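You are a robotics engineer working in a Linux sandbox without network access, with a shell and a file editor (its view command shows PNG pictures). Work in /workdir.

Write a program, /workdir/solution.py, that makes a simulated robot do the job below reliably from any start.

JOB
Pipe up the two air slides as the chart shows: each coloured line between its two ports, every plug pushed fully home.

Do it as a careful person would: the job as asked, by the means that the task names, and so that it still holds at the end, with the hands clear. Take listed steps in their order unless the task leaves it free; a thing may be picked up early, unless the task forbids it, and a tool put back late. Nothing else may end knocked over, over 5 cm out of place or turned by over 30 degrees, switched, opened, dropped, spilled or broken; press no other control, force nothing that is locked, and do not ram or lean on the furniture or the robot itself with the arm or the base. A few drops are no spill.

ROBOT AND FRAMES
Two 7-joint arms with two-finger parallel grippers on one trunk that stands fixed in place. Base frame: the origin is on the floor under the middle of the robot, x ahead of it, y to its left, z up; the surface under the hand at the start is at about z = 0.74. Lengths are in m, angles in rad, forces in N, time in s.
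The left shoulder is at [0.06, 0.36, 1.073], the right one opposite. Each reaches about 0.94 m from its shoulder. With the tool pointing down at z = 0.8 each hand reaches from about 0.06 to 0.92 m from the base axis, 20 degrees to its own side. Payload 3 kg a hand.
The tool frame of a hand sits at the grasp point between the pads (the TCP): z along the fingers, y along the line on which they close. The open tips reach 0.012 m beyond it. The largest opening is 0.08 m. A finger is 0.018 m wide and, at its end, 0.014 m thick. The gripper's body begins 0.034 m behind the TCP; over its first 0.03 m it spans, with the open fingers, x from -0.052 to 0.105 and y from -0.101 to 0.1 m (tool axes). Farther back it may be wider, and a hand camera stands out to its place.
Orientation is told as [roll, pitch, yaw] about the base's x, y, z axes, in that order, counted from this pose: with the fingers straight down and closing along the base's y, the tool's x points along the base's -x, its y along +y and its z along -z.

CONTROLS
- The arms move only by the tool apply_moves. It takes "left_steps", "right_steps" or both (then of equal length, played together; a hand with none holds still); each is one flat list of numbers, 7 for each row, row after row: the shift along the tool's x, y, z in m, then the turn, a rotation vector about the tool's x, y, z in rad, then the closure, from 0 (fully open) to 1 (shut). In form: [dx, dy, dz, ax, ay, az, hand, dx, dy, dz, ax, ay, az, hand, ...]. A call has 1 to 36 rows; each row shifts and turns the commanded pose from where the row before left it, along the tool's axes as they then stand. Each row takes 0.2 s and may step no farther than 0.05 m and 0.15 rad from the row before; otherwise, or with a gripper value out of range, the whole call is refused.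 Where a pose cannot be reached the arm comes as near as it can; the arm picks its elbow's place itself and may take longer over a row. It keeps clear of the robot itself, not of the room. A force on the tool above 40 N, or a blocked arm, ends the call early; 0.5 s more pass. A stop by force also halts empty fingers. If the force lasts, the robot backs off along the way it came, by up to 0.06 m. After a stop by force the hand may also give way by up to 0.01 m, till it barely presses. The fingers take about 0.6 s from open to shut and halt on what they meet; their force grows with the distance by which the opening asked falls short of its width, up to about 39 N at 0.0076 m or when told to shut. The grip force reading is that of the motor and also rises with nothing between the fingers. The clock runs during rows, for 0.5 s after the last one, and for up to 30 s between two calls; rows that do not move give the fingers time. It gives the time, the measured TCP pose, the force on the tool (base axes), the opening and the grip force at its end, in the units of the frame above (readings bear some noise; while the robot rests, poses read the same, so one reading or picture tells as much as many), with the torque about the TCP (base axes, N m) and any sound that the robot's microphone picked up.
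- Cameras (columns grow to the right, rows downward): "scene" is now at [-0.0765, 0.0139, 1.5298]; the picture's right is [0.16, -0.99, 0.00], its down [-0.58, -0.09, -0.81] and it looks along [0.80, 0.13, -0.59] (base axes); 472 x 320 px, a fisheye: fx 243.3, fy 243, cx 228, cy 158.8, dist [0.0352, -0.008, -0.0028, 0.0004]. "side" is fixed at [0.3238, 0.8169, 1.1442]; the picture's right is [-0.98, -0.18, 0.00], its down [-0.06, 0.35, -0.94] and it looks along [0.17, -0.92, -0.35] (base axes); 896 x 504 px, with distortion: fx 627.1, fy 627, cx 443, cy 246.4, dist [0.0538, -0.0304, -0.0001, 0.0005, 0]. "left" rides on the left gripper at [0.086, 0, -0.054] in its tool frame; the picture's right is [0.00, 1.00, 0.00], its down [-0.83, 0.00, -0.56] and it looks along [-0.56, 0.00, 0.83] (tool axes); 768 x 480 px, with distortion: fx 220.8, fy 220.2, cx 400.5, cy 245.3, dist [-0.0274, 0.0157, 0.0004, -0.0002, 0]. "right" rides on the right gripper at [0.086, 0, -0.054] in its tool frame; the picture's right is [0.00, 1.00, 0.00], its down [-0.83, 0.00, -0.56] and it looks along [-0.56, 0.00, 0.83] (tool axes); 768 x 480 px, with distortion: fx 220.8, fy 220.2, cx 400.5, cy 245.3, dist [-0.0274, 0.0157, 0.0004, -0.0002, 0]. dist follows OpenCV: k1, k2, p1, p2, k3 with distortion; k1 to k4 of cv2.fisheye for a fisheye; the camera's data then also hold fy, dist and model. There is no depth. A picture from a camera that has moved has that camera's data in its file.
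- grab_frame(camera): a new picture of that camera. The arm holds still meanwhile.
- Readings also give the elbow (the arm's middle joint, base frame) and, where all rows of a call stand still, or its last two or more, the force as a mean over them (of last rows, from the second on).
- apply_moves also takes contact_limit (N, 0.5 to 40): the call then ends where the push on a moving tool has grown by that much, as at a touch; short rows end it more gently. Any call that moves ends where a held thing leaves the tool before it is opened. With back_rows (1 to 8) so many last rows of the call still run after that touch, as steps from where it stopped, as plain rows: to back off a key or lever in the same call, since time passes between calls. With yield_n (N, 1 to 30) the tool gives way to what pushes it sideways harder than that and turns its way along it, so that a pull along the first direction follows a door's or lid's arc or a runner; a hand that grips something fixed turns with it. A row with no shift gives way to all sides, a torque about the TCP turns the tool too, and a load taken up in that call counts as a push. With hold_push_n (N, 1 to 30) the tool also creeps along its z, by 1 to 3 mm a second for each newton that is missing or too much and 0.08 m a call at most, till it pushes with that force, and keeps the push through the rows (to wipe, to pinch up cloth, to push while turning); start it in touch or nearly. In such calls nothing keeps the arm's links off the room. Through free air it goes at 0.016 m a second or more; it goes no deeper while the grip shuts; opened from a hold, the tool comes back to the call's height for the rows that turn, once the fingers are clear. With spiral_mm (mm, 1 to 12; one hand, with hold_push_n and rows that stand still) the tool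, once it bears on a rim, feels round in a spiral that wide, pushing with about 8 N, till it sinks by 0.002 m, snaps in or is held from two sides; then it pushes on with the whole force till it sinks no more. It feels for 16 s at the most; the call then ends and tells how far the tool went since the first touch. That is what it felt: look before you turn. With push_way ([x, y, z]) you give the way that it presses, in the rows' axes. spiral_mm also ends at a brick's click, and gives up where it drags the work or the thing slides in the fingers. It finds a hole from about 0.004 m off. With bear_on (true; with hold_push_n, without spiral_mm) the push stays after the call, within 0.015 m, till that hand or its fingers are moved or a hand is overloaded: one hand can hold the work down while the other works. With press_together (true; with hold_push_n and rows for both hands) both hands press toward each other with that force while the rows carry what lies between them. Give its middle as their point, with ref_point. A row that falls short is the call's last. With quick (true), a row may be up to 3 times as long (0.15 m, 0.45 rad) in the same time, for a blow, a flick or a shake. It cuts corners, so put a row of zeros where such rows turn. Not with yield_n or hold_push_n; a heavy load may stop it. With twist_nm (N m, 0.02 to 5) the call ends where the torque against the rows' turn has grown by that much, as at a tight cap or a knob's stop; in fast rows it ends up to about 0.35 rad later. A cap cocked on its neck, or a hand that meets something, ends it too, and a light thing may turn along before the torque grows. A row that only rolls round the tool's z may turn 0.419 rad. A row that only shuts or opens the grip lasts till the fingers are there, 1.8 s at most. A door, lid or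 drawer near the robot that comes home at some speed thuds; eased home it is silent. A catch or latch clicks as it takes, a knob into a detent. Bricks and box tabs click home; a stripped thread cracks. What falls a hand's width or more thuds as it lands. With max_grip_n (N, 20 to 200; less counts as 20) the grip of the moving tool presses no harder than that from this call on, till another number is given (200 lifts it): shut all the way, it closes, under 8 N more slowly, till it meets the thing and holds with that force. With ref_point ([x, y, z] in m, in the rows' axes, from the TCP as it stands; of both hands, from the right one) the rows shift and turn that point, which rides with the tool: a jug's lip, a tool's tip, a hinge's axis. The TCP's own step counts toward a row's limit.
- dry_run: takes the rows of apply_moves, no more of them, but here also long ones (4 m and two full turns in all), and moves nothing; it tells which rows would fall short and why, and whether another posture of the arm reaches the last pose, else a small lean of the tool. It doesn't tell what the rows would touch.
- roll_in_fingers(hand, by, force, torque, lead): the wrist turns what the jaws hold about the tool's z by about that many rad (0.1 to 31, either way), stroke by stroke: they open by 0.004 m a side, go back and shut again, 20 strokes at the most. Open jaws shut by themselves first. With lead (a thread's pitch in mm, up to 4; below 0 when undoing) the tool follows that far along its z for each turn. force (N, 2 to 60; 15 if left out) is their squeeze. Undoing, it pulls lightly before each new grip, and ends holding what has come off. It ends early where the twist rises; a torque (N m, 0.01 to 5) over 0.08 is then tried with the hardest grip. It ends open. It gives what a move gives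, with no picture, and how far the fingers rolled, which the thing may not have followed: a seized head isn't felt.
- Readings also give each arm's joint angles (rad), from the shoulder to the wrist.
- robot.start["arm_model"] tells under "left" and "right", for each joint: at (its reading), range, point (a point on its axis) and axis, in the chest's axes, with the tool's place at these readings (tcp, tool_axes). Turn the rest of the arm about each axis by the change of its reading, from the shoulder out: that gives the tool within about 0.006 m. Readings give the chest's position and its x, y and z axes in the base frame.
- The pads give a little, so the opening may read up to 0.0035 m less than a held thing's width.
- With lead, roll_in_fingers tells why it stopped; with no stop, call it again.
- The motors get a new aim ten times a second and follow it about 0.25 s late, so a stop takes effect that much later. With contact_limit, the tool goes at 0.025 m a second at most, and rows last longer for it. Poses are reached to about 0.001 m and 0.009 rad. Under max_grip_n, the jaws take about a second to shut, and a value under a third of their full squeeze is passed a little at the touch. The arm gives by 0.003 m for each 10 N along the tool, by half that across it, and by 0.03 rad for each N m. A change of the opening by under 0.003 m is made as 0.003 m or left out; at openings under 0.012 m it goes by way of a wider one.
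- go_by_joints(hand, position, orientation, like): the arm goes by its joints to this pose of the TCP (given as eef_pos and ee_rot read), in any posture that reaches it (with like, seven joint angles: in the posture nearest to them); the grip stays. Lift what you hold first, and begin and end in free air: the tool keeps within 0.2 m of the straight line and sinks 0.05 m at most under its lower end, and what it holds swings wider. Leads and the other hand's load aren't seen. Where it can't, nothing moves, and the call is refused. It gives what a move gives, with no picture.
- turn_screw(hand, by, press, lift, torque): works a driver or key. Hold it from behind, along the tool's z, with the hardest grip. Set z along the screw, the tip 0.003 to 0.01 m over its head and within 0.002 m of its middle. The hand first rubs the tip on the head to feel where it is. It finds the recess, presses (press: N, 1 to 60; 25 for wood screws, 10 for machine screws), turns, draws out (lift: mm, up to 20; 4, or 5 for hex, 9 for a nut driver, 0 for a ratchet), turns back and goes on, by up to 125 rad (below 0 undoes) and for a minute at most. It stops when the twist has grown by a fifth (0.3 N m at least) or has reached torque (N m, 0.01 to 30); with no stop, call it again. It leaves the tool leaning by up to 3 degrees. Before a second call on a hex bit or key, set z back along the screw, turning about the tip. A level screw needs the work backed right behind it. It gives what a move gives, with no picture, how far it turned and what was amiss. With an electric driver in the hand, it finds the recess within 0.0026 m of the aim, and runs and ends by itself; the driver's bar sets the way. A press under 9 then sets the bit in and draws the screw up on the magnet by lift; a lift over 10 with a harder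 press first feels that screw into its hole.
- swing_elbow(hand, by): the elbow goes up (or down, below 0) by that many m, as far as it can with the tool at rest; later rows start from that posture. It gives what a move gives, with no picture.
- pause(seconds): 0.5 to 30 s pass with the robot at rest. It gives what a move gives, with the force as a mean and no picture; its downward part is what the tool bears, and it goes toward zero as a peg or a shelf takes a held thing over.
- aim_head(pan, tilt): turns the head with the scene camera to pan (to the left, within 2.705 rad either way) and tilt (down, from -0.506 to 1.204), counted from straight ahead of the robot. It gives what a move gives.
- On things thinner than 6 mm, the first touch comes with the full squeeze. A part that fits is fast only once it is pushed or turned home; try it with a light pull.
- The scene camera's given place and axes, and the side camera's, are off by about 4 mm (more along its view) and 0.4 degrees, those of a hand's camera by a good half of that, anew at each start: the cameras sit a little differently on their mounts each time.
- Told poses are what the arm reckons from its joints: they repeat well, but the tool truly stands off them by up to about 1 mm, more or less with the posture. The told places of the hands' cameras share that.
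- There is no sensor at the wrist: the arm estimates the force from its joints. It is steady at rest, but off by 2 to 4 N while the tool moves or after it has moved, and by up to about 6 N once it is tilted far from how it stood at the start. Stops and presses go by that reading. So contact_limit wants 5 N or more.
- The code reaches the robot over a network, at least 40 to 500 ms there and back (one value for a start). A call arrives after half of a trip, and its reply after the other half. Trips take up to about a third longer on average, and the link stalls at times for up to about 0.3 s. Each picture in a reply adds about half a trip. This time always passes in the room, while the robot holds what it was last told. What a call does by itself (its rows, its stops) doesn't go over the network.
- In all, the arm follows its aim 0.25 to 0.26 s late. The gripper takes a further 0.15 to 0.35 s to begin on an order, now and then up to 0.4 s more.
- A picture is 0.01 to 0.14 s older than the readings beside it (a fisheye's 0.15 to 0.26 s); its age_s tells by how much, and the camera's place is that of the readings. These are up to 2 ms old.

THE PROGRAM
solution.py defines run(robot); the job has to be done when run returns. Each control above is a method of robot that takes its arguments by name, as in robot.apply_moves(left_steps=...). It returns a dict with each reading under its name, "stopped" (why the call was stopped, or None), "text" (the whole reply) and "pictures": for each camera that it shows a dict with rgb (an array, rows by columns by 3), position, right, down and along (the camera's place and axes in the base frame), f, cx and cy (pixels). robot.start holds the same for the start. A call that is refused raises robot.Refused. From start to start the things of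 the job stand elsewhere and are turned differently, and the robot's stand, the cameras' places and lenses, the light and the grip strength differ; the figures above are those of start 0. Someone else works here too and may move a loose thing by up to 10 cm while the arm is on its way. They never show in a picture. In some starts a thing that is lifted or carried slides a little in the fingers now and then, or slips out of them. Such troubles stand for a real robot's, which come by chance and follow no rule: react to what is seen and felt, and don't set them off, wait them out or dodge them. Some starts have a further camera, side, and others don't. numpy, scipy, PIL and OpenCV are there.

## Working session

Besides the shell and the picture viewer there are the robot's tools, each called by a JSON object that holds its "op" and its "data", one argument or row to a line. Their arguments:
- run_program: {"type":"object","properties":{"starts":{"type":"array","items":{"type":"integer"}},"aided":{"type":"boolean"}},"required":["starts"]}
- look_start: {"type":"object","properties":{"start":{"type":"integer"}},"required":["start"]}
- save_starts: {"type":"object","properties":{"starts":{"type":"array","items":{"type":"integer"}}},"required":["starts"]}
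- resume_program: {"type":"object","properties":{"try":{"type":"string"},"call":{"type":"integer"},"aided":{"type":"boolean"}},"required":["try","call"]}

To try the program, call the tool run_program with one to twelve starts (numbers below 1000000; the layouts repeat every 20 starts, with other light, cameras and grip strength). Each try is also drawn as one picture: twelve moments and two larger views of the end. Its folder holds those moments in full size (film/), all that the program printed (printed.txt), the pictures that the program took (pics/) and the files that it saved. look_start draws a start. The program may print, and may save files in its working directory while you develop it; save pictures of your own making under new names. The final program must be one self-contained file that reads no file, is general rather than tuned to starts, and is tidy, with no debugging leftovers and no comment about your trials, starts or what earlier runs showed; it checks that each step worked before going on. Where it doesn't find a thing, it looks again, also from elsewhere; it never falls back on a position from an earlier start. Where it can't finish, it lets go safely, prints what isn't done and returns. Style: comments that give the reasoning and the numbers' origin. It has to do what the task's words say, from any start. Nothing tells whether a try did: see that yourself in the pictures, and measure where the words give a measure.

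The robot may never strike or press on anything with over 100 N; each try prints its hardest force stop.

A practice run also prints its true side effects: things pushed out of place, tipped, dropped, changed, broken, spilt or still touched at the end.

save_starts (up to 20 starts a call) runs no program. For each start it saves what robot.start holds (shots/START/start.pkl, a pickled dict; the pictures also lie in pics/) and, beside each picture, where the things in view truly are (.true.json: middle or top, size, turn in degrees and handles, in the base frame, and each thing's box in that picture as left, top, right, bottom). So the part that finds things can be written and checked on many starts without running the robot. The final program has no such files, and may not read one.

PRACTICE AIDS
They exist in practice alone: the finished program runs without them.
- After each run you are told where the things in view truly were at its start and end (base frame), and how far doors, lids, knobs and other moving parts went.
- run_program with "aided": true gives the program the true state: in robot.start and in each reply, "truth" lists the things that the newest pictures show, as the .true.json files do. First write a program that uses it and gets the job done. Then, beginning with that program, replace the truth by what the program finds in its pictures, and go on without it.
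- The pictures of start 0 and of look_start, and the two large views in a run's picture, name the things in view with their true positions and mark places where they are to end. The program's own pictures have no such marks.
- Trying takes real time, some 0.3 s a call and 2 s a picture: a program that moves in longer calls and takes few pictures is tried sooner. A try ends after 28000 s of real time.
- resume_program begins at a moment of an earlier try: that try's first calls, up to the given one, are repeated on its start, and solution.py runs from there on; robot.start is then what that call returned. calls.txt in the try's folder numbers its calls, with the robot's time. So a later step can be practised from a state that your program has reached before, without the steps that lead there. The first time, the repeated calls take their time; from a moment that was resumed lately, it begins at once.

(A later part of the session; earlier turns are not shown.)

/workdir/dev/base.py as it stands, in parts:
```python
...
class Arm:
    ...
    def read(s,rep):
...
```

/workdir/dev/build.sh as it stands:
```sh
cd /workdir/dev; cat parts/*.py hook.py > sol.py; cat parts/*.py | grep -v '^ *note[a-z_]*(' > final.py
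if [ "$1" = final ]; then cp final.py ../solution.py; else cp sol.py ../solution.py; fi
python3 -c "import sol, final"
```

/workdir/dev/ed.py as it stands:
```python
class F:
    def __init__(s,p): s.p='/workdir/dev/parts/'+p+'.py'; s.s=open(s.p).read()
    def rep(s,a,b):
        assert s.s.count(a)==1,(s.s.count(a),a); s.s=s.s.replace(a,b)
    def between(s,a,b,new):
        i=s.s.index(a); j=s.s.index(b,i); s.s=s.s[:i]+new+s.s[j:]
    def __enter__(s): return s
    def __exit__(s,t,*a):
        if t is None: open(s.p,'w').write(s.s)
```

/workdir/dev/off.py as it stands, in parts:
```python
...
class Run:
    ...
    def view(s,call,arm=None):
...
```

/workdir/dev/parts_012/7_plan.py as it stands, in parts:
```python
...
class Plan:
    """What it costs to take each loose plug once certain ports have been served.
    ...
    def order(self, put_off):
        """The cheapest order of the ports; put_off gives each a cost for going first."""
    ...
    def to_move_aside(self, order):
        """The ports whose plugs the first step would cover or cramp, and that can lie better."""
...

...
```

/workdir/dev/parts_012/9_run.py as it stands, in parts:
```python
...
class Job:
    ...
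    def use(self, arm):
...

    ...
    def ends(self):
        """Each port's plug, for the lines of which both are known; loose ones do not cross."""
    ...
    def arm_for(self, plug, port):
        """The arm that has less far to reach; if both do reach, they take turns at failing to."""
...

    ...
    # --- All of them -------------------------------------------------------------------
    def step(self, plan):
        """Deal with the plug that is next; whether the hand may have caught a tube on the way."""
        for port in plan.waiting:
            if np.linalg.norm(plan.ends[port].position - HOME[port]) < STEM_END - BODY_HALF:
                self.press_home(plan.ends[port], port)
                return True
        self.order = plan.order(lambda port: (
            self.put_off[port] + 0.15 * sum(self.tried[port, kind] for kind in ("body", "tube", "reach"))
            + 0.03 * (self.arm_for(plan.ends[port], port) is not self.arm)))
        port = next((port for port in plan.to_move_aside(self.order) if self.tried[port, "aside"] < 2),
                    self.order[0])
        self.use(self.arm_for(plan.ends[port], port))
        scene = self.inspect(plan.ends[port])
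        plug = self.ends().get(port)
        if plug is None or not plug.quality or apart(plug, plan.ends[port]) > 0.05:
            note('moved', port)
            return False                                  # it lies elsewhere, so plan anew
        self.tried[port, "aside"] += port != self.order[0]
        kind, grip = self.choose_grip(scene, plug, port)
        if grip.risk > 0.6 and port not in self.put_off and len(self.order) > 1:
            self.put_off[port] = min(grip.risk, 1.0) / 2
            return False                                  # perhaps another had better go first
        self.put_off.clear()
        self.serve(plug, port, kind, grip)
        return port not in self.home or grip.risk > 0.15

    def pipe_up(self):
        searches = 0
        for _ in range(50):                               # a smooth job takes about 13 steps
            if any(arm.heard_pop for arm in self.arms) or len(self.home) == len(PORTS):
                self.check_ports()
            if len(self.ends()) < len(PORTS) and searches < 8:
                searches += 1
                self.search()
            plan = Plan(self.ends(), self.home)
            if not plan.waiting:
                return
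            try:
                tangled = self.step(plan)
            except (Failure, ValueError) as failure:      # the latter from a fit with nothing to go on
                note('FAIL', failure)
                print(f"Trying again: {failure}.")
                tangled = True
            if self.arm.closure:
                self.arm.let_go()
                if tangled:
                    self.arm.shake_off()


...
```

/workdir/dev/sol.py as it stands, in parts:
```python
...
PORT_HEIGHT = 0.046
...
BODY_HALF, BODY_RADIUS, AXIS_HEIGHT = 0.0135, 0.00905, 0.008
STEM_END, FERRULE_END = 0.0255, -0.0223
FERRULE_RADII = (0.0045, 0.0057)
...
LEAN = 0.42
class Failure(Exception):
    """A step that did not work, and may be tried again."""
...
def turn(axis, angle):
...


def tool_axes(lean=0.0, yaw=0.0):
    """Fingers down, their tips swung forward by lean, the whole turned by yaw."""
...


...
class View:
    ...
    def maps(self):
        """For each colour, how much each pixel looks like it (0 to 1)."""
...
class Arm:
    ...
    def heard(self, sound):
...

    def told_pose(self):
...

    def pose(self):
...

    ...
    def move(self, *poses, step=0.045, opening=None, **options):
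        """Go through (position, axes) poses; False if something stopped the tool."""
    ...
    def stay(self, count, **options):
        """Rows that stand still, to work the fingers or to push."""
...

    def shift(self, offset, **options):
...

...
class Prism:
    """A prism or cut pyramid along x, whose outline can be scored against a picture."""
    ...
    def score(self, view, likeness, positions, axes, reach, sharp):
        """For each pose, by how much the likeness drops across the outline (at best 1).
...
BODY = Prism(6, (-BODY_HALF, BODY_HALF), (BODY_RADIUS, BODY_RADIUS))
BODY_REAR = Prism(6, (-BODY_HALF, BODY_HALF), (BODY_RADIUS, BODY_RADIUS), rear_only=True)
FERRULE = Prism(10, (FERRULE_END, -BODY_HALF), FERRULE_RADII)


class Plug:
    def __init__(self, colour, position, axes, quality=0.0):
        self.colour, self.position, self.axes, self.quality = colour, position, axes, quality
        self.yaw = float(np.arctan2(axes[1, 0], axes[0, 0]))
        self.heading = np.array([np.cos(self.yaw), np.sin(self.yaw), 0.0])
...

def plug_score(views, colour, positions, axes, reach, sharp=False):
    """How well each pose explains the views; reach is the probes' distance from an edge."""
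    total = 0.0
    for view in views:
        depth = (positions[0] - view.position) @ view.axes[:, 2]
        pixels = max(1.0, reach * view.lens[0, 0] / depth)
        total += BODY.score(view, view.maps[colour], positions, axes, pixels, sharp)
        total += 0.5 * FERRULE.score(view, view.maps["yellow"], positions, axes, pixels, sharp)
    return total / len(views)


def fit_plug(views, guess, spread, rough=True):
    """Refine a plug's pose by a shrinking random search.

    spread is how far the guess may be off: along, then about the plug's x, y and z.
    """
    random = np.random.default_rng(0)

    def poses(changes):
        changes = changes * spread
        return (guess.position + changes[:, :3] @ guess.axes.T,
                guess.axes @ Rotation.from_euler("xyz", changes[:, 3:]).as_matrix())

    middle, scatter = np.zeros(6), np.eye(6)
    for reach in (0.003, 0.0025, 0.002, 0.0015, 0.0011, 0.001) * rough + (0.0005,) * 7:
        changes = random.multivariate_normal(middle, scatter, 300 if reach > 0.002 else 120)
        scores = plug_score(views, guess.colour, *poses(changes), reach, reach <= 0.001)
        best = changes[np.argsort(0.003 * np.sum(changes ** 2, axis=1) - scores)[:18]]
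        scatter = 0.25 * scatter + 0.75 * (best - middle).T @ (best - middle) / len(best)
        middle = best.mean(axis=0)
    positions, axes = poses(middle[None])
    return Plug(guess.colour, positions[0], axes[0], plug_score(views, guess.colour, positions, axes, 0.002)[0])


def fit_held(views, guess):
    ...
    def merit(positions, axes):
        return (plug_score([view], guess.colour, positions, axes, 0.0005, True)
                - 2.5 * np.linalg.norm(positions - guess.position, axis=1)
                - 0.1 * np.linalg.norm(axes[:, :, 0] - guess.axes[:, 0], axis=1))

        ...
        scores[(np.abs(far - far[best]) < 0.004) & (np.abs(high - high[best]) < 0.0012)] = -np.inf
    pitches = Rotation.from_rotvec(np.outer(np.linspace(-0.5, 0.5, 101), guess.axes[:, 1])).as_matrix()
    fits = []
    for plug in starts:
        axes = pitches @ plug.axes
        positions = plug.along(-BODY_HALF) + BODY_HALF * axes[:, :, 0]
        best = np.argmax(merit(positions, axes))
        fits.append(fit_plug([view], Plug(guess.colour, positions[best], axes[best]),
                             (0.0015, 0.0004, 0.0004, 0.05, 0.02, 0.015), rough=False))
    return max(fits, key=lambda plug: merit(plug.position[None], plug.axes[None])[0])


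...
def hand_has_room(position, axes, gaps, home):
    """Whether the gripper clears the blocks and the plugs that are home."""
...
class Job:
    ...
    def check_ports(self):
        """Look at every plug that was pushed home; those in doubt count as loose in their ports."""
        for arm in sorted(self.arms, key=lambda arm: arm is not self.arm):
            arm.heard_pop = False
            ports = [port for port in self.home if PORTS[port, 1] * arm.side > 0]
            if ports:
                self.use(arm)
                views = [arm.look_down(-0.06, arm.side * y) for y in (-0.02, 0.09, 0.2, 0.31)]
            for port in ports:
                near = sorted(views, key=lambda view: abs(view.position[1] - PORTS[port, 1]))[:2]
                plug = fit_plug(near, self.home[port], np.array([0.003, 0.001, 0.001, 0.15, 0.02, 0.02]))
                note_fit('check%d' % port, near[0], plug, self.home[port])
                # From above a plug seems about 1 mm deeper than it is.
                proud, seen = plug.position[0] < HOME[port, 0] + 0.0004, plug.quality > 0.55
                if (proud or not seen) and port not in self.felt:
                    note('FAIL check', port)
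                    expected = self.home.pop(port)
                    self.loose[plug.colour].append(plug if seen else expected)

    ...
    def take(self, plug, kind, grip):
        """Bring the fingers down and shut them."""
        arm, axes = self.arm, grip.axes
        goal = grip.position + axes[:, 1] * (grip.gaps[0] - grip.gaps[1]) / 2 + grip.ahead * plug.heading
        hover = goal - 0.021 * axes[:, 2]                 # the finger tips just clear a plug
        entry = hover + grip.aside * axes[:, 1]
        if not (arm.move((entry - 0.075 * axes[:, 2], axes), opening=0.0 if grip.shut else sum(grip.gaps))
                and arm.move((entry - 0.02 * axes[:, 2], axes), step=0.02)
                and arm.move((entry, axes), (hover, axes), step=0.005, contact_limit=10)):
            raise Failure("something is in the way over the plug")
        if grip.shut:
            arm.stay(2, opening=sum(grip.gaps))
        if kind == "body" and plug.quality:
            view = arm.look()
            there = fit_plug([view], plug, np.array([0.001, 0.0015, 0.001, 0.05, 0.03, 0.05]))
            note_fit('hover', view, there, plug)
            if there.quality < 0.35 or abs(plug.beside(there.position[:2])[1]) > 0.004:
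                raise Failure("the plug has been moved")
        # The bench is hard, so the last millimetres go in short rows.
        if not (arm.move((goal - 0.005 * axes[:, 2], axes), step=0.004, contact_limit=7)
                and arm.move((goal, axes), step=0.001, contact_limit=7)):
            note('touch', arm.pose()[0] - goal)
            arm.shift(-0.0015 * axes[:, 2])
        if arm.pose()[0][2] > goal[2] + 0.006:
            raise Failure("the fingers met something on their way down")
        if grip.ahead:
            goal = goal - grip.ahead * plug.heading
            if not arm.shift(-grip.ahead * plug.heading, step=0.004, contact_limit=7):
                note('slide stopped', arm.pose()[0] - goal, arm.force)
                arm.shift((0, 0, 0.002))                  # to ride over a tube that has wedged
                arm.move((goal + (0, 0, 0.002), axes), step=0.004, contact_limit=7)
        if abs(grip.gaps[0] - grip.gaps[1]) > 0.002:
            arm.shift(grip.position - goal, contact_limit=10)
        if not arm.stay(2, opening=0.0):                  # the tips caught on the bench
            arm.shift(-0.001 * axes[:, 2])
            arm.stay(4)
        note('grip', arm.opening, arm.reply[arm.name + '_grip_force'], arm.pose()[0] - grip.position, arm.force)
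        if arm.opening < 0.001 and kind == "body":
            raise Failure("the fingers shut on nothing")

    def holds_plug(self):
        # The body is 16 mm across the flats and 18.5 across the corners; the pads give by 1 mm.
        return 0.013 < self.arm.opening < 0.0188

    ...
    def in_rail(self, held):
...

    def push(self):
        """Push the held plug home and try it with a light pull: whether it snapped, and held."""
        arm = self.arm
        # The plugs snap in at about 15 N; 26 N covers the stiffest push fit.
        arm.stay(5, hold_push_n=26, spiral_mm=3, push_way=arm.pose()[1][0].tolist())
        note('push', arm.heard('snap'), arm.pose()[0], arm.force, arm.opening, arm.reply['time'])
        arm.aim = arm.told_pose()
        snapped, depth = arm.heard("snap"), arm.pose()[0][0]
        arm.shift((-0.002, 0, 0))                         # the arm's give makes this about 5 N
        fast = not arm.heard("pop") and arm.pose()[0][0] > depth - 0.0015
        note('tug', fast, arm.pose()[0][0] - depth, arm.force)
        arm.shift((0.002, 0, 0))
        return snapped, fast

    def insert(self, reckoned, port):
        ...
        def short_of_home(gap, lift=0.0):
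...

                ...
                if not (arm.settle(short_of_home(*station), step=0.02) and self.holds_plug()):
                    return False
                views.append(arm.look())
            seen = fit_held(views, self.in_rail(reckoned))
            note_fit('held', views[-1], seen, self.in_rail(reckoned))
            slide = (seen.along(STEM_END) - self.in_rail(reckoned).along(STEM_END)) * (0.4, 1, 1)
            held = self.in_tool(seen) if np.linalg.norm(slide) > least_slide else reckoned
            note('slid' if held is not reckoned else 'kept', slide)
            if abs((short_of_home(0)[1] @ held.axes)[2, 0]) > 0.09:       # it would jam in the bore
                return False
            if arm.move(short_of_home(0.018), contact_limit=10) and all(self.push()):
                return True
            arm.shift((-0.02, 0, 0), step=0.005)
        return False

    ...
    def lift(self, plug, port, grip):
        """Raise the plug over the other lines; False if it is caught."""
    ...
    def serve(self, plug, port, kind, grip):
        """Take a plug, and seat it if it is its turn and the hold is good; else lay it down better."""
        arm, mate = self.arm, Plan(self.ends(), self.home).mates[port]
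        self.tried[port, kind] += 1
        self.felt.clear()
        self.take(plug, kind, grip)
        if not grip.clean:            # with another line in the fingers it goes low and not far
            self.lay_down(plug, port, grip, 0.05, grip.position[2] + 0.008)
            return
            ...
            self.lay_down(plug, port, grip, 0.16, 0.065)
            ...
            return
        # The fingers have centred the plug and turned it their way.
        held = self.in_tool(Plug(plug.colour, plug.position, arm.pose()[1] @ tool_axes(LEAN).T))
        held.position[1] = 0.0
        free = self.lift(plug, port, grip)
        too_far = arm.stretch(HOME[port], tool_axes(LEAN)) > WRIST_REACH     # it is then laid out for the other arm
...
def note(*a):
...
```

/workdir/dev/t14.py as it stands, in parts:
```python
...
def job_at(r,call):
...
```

```bash
cd /workdir/dev; python3 - <<'E'
from ed import F
with F('6_plugs') as f:
    f.rep("""FERRULE = Prism(10, (FERRULE_END, -BODY_HALF), FERRULE_RADII)
""","""FERRULE = Prism(10, (FERRULE_END, -BODY_HALF), FERRULE_RADII)
FERRULE_REAR = Prism(10, (FERRULE_END, -BODY_HALF), FERRULE_RADII, rear_only=True)
# The parts of a plug that count in a fit: (weight, shape, whether it is brass).  Seen from behind,
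# the long faces' edges crowd onto those of the rear faces, so these also count by themselves.
FROM_ABOVE = (1.0, BODY, False), (0.5, FERRULE, True)
FROM_BEHIND = (0.4, BODY, False), (0.4, FERRULE, True), (0.6, BODY_REAR, False), (0.5, FERRULE_REAR, True)
""")
    f.rep("def plug_score(views, colour, positions, axes, reach, sharp=False):","def plug_score(views, colour, positions, axes, reach, parts=FROM_ABOVE):")
    f.between("        total += BODY.score(","    return total / len(views)","""        for weight, shape, brass in parts:
            likeness = view.maps["yellow" if brass else colour]
            total += weight * shape.score(view, likeness, positions, axes, pixels, sharp=reach <= 0.001)
""")
    f.rep("def fit_plug(views, guess, spread, rough=True):","def fit_plug(views, guess, spread, rough=True, parts=FROM_ABOVE):")
    f.rep("reach, reach <= 0.001)","reach, parts)")
    f.rep("positions, axes, 0.0005, True)","positions, axes, 0.0005, FROM_BEHIND)")
    f.rep("0.02, 0.015), rough=False))","0.02, 0.015), rough=False, parts=FROM_BEHIND))")
with F('9_run') as f:
    f.rep("HOME[port, 0] + 0.0004,","HOME[port, 0] - 0.0001,")
    f.rep('''        """Bring the fingers down and shut them."""
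''','''        """Bring the fingers down and shut them; gives the plug's pose in the tool frame."""
''')
    f.rep("""                raise Failure("the plug has been moved")
""","""                raise Failure("the plug has been moved")
            if abs(there.axes[2, 0]) > 0.04:
                dip = -np.arcsin(there.axes[2, 0])
        # A plug that its tube props up rests on an edge; the hand dips with it if it has room to.
        raised = np.array([0, 0, BODY_HALF * abs(np.sin(dip)) * (plug.position[2] == AXIS_HEIGHT)])
        goal, tilt = goal + raised, np.clip(dip, -0.08, 0.3)
        tilt *= hand_has_room(goal, axes @ turn("y", tilt), grip.gaps, self.home)
        axes = axes @ turn("y", tilt)
        note('dip', round(dip, 2), round(tilt, 2))
""")
    f.rep("        arm, axes = self.arm, grip.axes\n","        arm, axes, dip = self.arm, grip.axes, 0.0\n")
    f.rep("            arm.shift(grip.position - goal, contact_limit=10)","            arm.shift(grip.position + raised - goal, contact_limit=10)")
    f.rep("""            raise Failure("the fingers shut on nothing")
""","""            raise Failure("the fingers shut on nothing")
        # The fingers have centred the plug and turned it their way.
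        position, axes = arm.pose()
        return Plug(plug.colour, (plug.position + raised - position) @ axes * (1, 0, 1), tool_axes(LEAN + dip - tilt).T)
""")
    f.rep("        self.take(plug, kind, grip)\n","        held = self.take(plug, kind, grip)\n")
    f.between("        # The fingers have centred the plug and turned it their way.\n        held =","        free = self.lift(","")
    f.between("    def push(self):","        snapped, depth =",'''    def feel_in(self, force):
        """Push toward the ports, feeling round for the bore if the stem meets its rim."""
        self.arm.stay(5, hold_push_n=force, spiral_mm=3, push_way=self.arm.pose()[1][0].tolist())
        self.arm.aim = self.arm.told_pose()

    def level(self, held):
        """Hook a tipped plug's stem into the bore, and turn the plug level in the fingers against it."""
        self.feel_in(8)
        rise = PORT_HEIGHT - self.in_rail(held).position[2]
        give = 0.002 * np.sign(rise)                      # of the arm, and the stem's play
        note('level', self.arm.pose()[0], rise)
        self.arm.shift((0, 0, rise + give), step=0.002, contact_limit=20)
        note('levelled', self.arm.pose()[0], self.arm.force)
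        self.arm.shift((0, 0, -give))

    def push(self):
        """Push the held plug home and try it with a light pull: whether it snapped, and held."""
        arm = self.arm
        self.feel_in(26)                                  # the stiffest push fits take 24 N
        note('push', arm.heard('snap'), arm.pose()[0], arm.force, arm.opening, arm.reply['time'])
''')
    f.between("            if abs((short_of_home(0)[1] @ held.axes)[2, 0]) > 0.09:","            arm.shift((-0.02, 0, 0), step=0.005)","""            tipped = abs((short_of_home(0)[1] @ held.axes)[2, 0])
            if tipped > 0.45:
                return False
            if arm.move(short_of_home(0.018), contact_limit=10):
                if tipped > 0.06:                         # it would jam in the bore
                    self.level(held)
                if all(self.push()):
                    return True
""")
E
sh build.sh; python3 - <<'E'
from sol import *
# dip check: tool dips with plug -> plug in rail has dip
dip=0.2; tilt=0.1; axes=tool_axes(LEAN,0.3)@turn('y',tilt); print(np.allclose(axes,tool_axes(LEAN-tilt,0.3)), (axes@tool_axes(LEAN+dip-tilt).T)[:,0])
E
python3 - <<'E'
s=open('brief.py').read(); print(s)
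E
```

```text
True [ 0.93629336  0.28962948 -0.19866933]
"""one line per run: port+kind+risk"""
import sys,glob,re,pickle
for d in sorted(glob.glob(f'/workdir/runs/{sys.argv[1]}*')):
    out=[]; log=pickle.load(open(d+'/log.pkl','rb'))
    for i,(n,kw,rep) in enumerate(log):
        s=rep.get('stopped')
        if s and 'hold_push_n' not in kw and 'contact_limit' not in kw: out.append((i,f' STOP@{i}'))
        if 'heard' in rep.get('text','') and 'pop' in rep['text']: out.append((i,f' POP@{i}'))
    for l in open(d+'/notes.txt'):
        if not re.match(r'\[\d+\]',l): continue
        c=int(l[1:l.index(']')]); w=l.split()[1:]
        if w[0]=='PORT':
            m=re.search(r'(body|tube) ([\d.]+)',l); out.append((c,f" {w[1]}"+('t' if m[1]=='tube' else '')+('D' if 'DIRTY' in l else '')+(f':{float(m[2]):.1f}@{c}' if float(m[2])>0.25 else '')))
        elif w[0]=='push': out.append((c,'+' if w[1]=='True' else '-'))
        elif w[0]=='laid': out.append((c,'>' if 'False' in l else '>!'))
        elif w[0] in('FAIL','moved','search','slid','give'): out.append((c,f' {w[0]}@{c}'+('('+' '.join(w[-2:])[:14]+')' if w[0]=='FAIL' else '')))
    print(d.split('/')[-1],'%ds'%[r for _,_,r in log if 'time' in r][-1]['time'],''.join(s for _,s in sorted(out,key=lambda x:x[0])))
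```

```bash
cd /workdir/dev; python3 - <<'E'
from ed import F
with F('9_run') as f:
    f.rep('''    def step(self, plan):
''','''    def next_port(self, favourite=None):
        """Plan the order anew; gives the port whose plug is to be seated or moved aside now."""
        plan = Plan(self.ends(), self.home)
        self.order = plan.order(lambda port: (
            self.put_off[port] + 0.15 * sum(self.tried[port, kind] for kind in ("body", "tube", "reach"))
            + 0.03 * (self.arm_for(plan.ends[port], port) is not self.arm) - 0.2 * (port == favourite)))
        return next((port for port in plan.to_move_aside(self.order) if self.tried[port, "aside"] < 2),
                    self.order[0])

    def step(self, plan):
''')
    f.between("""                return True
        self.order = plan.order(""","        self.use(self.arm_for(plan.ends[port], port))\n        scene =","""                return True
        port = self.next_port()
""")
    f.rep("""            return False                                  # it lies elsewhere, so plan anew
""","""            return False                                  # it lies elsewhere
        if self.next_port(favourite=self.order[0]) != port:
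            note('replan', port)
            return False                                  # its neighbours do
""")
    f.rep("for _ in range(50):                               # a smooth job takes about 13 steps","for _ in range(70):                               # a smooth job takes about 15 steps")
s=open('brief.py').read().replace("'slid','give')","'slid','give','replan','level')").replace("        elif w[0]=='laid'","        elif w[0]=='dip' and float(w[1]): out.append((c,f'(dip{w[1]})'))\n        elif w[0]=='laid'")
open('brief.py','w').write(s)
E
sh build.sh; cat t14.py | head -30; cat > t28.py <<'E'
from t14 import *
import sys
sol.note=lambda *a:None
for run in sys.argv[1:]:
    d=sorted(glob.glob(f'../runs/*_start{run}'))[-1]; r=Run(d.split('/')[-1]); out=[]; n=0
    for l in open(d+'/notes.txt'):
        w=l.split()
        if len(w)>2 and w[1]=='plan': first=int(w[2][0])
        if len(w)>2 and w[1]=='PORT' and n<12:
            n+=1; c=int(w[0][1:-1]); j,sc=job_at(r,c); p=j.next_port(first)
            out.append(w[2]+('' if p==int(w[2]) else f'->{p}{"" if p==j.order[0] else ">"}'))
    print(run,' '.join(out))
E
python3 t28.py 73 53 74 97 71 86 69
```

```text
from off import *
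import time
CH='yellow red red yellow green black blue blue black green'.split()
class FR(Fake):
    Refused=KeyError
    def dry_run(s,**k): return {'text':'every row is in reach'}
def job_at(r,call):
    sc,e=r.scene(call); j=Job(FR(r.log[0][2])); j.chart=CH
    for d in e['loose']: j.loose[d['colour']].append(P(d))
    j.home={k:P(d) for k,d in e['home'].items()}
    for a in j.arms: a.rail=e['arm']['rail']
    j.arm=j.arms[e['arm']['name']=='right']
    return j,sc
if __name__=='__main__':
  import sys
  r=Run(sys.argv[1]); call,port=int(sys.argv[2]),int(sys.argv[3])
  j,sc=job_at(r,call); j.take_in(sc); p=j.ends()[port]; t=time.time(); k,g=j.choose_grip(sc,p,port); print(time.time()-t); pl=Plan(j.ends(),j.home); o=pl.order(lambda q:-5*(q==port)); pl.free_spot(o,port,g.position[:2],0.16 if g.clean else 0.05)
73 5 7 8 9 3 1 2 4 0 3 6 6
53 5 7 8 9 3 0 1 2 3 6 3 4->3
74 7 6->9> 7 5 8 3 0 1 2 4 3 5
97 8 5 9 7 2 6 3 6 1 6 0 6
71 7 9->6 6 5 8 5 4 3->2 9 2 0 1
86 5 8 9->5> 5->3> 3 2->4> 1 0 6->5> 6->5> 7->5> 6->5>
69 6 7 5 8 9 5 4 1 0->9 9 2 3
```

```bash
cd /workdir/dev; grep ' plan \|PORT' ../runs/012_start73/notes.txt | head -22 | cut -c1-100; python3 dec.py 73:113:8 73:148:9 73:272:4 74:440:3 74:481:9 74:538:9 74:604:9 71:497:3 >/dev/null
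```

```text
[43] plan 8:1.0 1:0.0 2:0.1 0:0.0 7:0.2 6:0.5 4:0.0 5:1.0 9:2.2 3:2.4
[52] PORT 5 right black [-0.138  -0.2413  0.008 ] -0.25 q 1.19 body 0.0 [0.0171 0.0171]  0.0 ahead 0
[68] plan 7:0.2 1:0.0 6:0.5 2:0.1 0:0.0 4:0.0 8:0.1 5:0.2 9:2.2 3:2.4
[81] PORT 7 right blue [-0.1289 -0.0897  0.008 ] 0.25 q 1.3 body 0.18 [0.0131 0.0171]  0.0 ahead 0.0
[106] plan 8:0.1 1:0.0 6:0.5 2:0.1 0:0.0 4:0.0 5:0.2 9:2.2 3:2.4
[115] PORT 8 right black [-0.1587 -0.3224  0.008 ] -0.26 q 1.14 body 0.0 [0.0171 0.0171]  0.0 ahead 
[137] plan 6:0.5 1:0.0 2:0.1 0:0.0 4:0.0 5:0.2 9:2.2 3:2.4
[150] PORT 9 right green [-0.0623 -0.0507  0.008 ] 0.15 q 1.27 body 0.0 [0.0171 0.0171]  0.0 ahead 0
[166] plan 1:0.0 2:0.2 0:0.0 4:0.0 6:0.3 5:0.1 9:0.3 3:2.4
[179] PORT 3 left yellow [-0.0482  0.2485  0.008 ] -0.15 q 1.12 body 0.0 [0.0171 0.0171]  0.0 ahead 
[195] plan 1:0.0 2:0.2 4:0.0 6:0.3 5:0.1 9:0.3 0:0.0 3:0.5
[208] PORT 1 left red [-0.0671  0.1765  0.008 ] 0.22 q 1.35 body 0.0 [0.0171 0.0171]  0.0 ahead 0.0 
[230] plan 2:0.1 6:0.8 4:0.0 5:0.1 9:0.3 0:0.1 3:0.5
[239] PORT 2 left red [-0.0433  0.0933  0.008 ] -0.03 q 1.4 body 0.0 [0.0171 0.0171]  0.0 ahead 0.0 
[261] plan 4:0.0 6:0.9 5:0.1 9:0.3 0:0.1 3:1.3
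[270] PORT 4 left green [-0.108   0.0236  0.008 ] 0.27 q 1.26 body 0.0 [0.0171 0.0171]  0.0 ahead 0.
[292] plan 0:0.1 6:0.9 5:0.1 9:0.3 3:1.3
[301] PORT 0 left yellow [-0.049   0.3227  0.008 ] 0.15 q 1.11 body 0.0 [0.0171 0.0171]  0.0 ahead 0
[323] plan 3:1.3 6:0.9 5:0.1 9:0.3
[332] PORT 3 left yellow [-0.1573  0.1341  0.008 ] -1.16 q 0.92 body 0.25 [0.014  0.0171]  0.0 ahead
[358] plan 6:2.0 5:0.1 9:1.2
[371] PORT 6 right blue [-0.1243  0.0207  0.008 ] 1.08 q 1.11 body 0.79 [0.0171 0.0131] shut 0.005 a
```

View /workdir/dev/a.png

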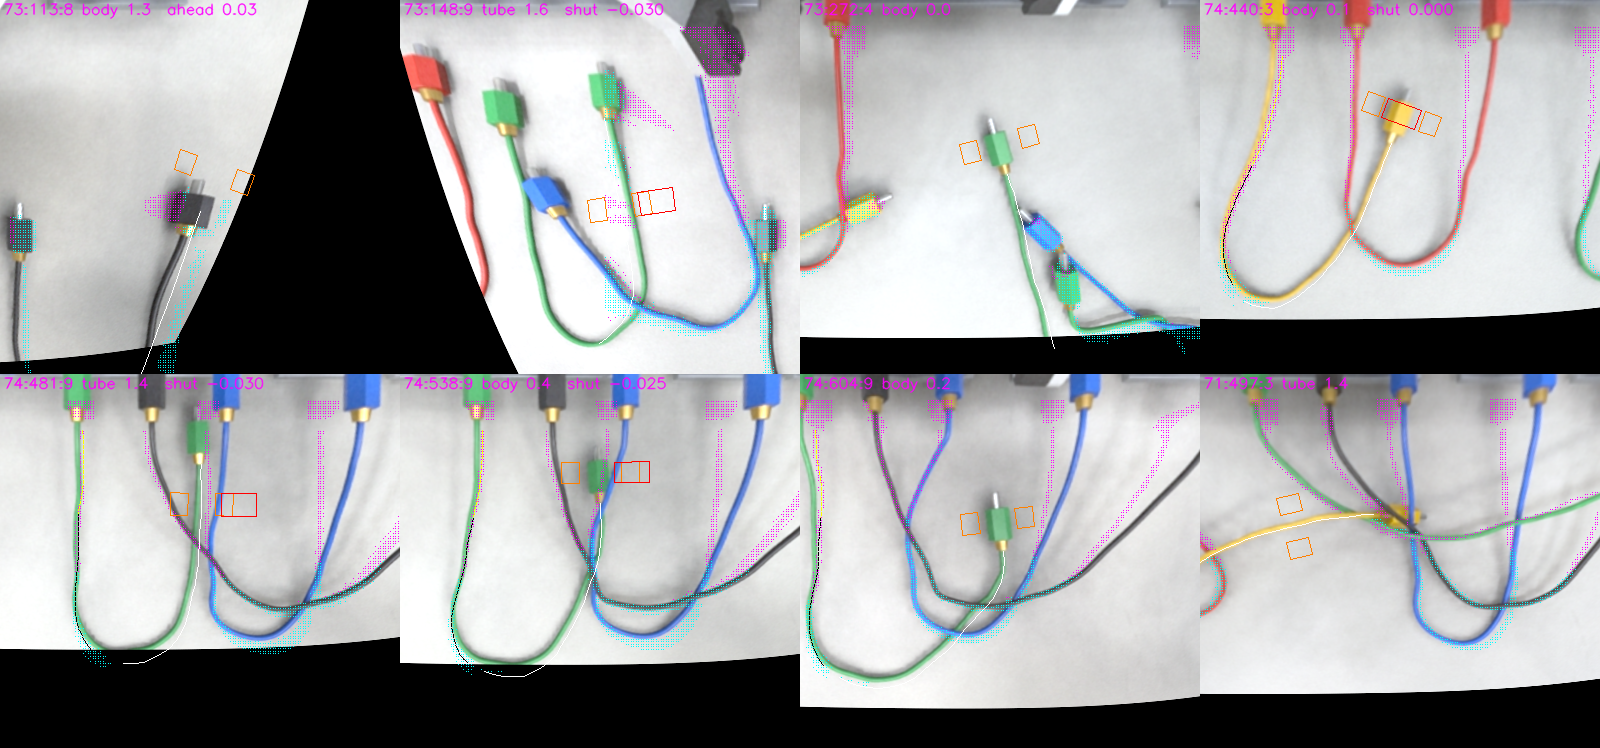

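```bash
cd /workdir/dev; ls; cat build.sh; wc -l parts/*.py hook.py; sh build.sh; wc -l ../solution.py
```

```text
a.png
b.png
base.py
brief.py
build.sh
cal0.pkl
calls.py
cam.py
collect_run.py
dec.py
drift.py
ed.py
final.py
held.pkl
held.py
held2.pkl
heldset.py
hook.py
lay.pkl
mkheld.py
mkheld2.py
off.py
parts
parts_009
parts_010
parts_011
parts_012
qual.py
rs.py
scenes.png
seq.py
sol.py
t1.py
t10.py
t11.py
t12.py
t13.py
t14.py
t15.py
t16.py
t17.py
t18.py
t19.py
t2.py
t20.py
t21.py
t22.py
t23.py
t24.py
t25.py
t26.py
t27.pkl
t27.py
t28.py
t3.py
t4.py
t5.py
t6.py
t7.py
t8.py
t9.py
wr0.png
wr1.png
cd /workdir/dev; cat parts/*.py hook.py > sol.py; cat parts/*.py | grep -v '^ *note[a-z_]*(' > final.py
if [ "$1" = final ]; then cp final.py ../solution.py; else cp sol.py ../solution.py; fi
python3 -c "import sol, final"
   88 parts/1_head.py
   94 parts/2_view.py
  188 parts/3_arm.py
  112 parts/4_rail.py
   63 parts/5_chart.py
  297 parts/6_plugs.py
  280 parts/7_plan.py
  459 parts/9_run.py
   41 hook.py
 1622 total
1622 ../solution.py
```

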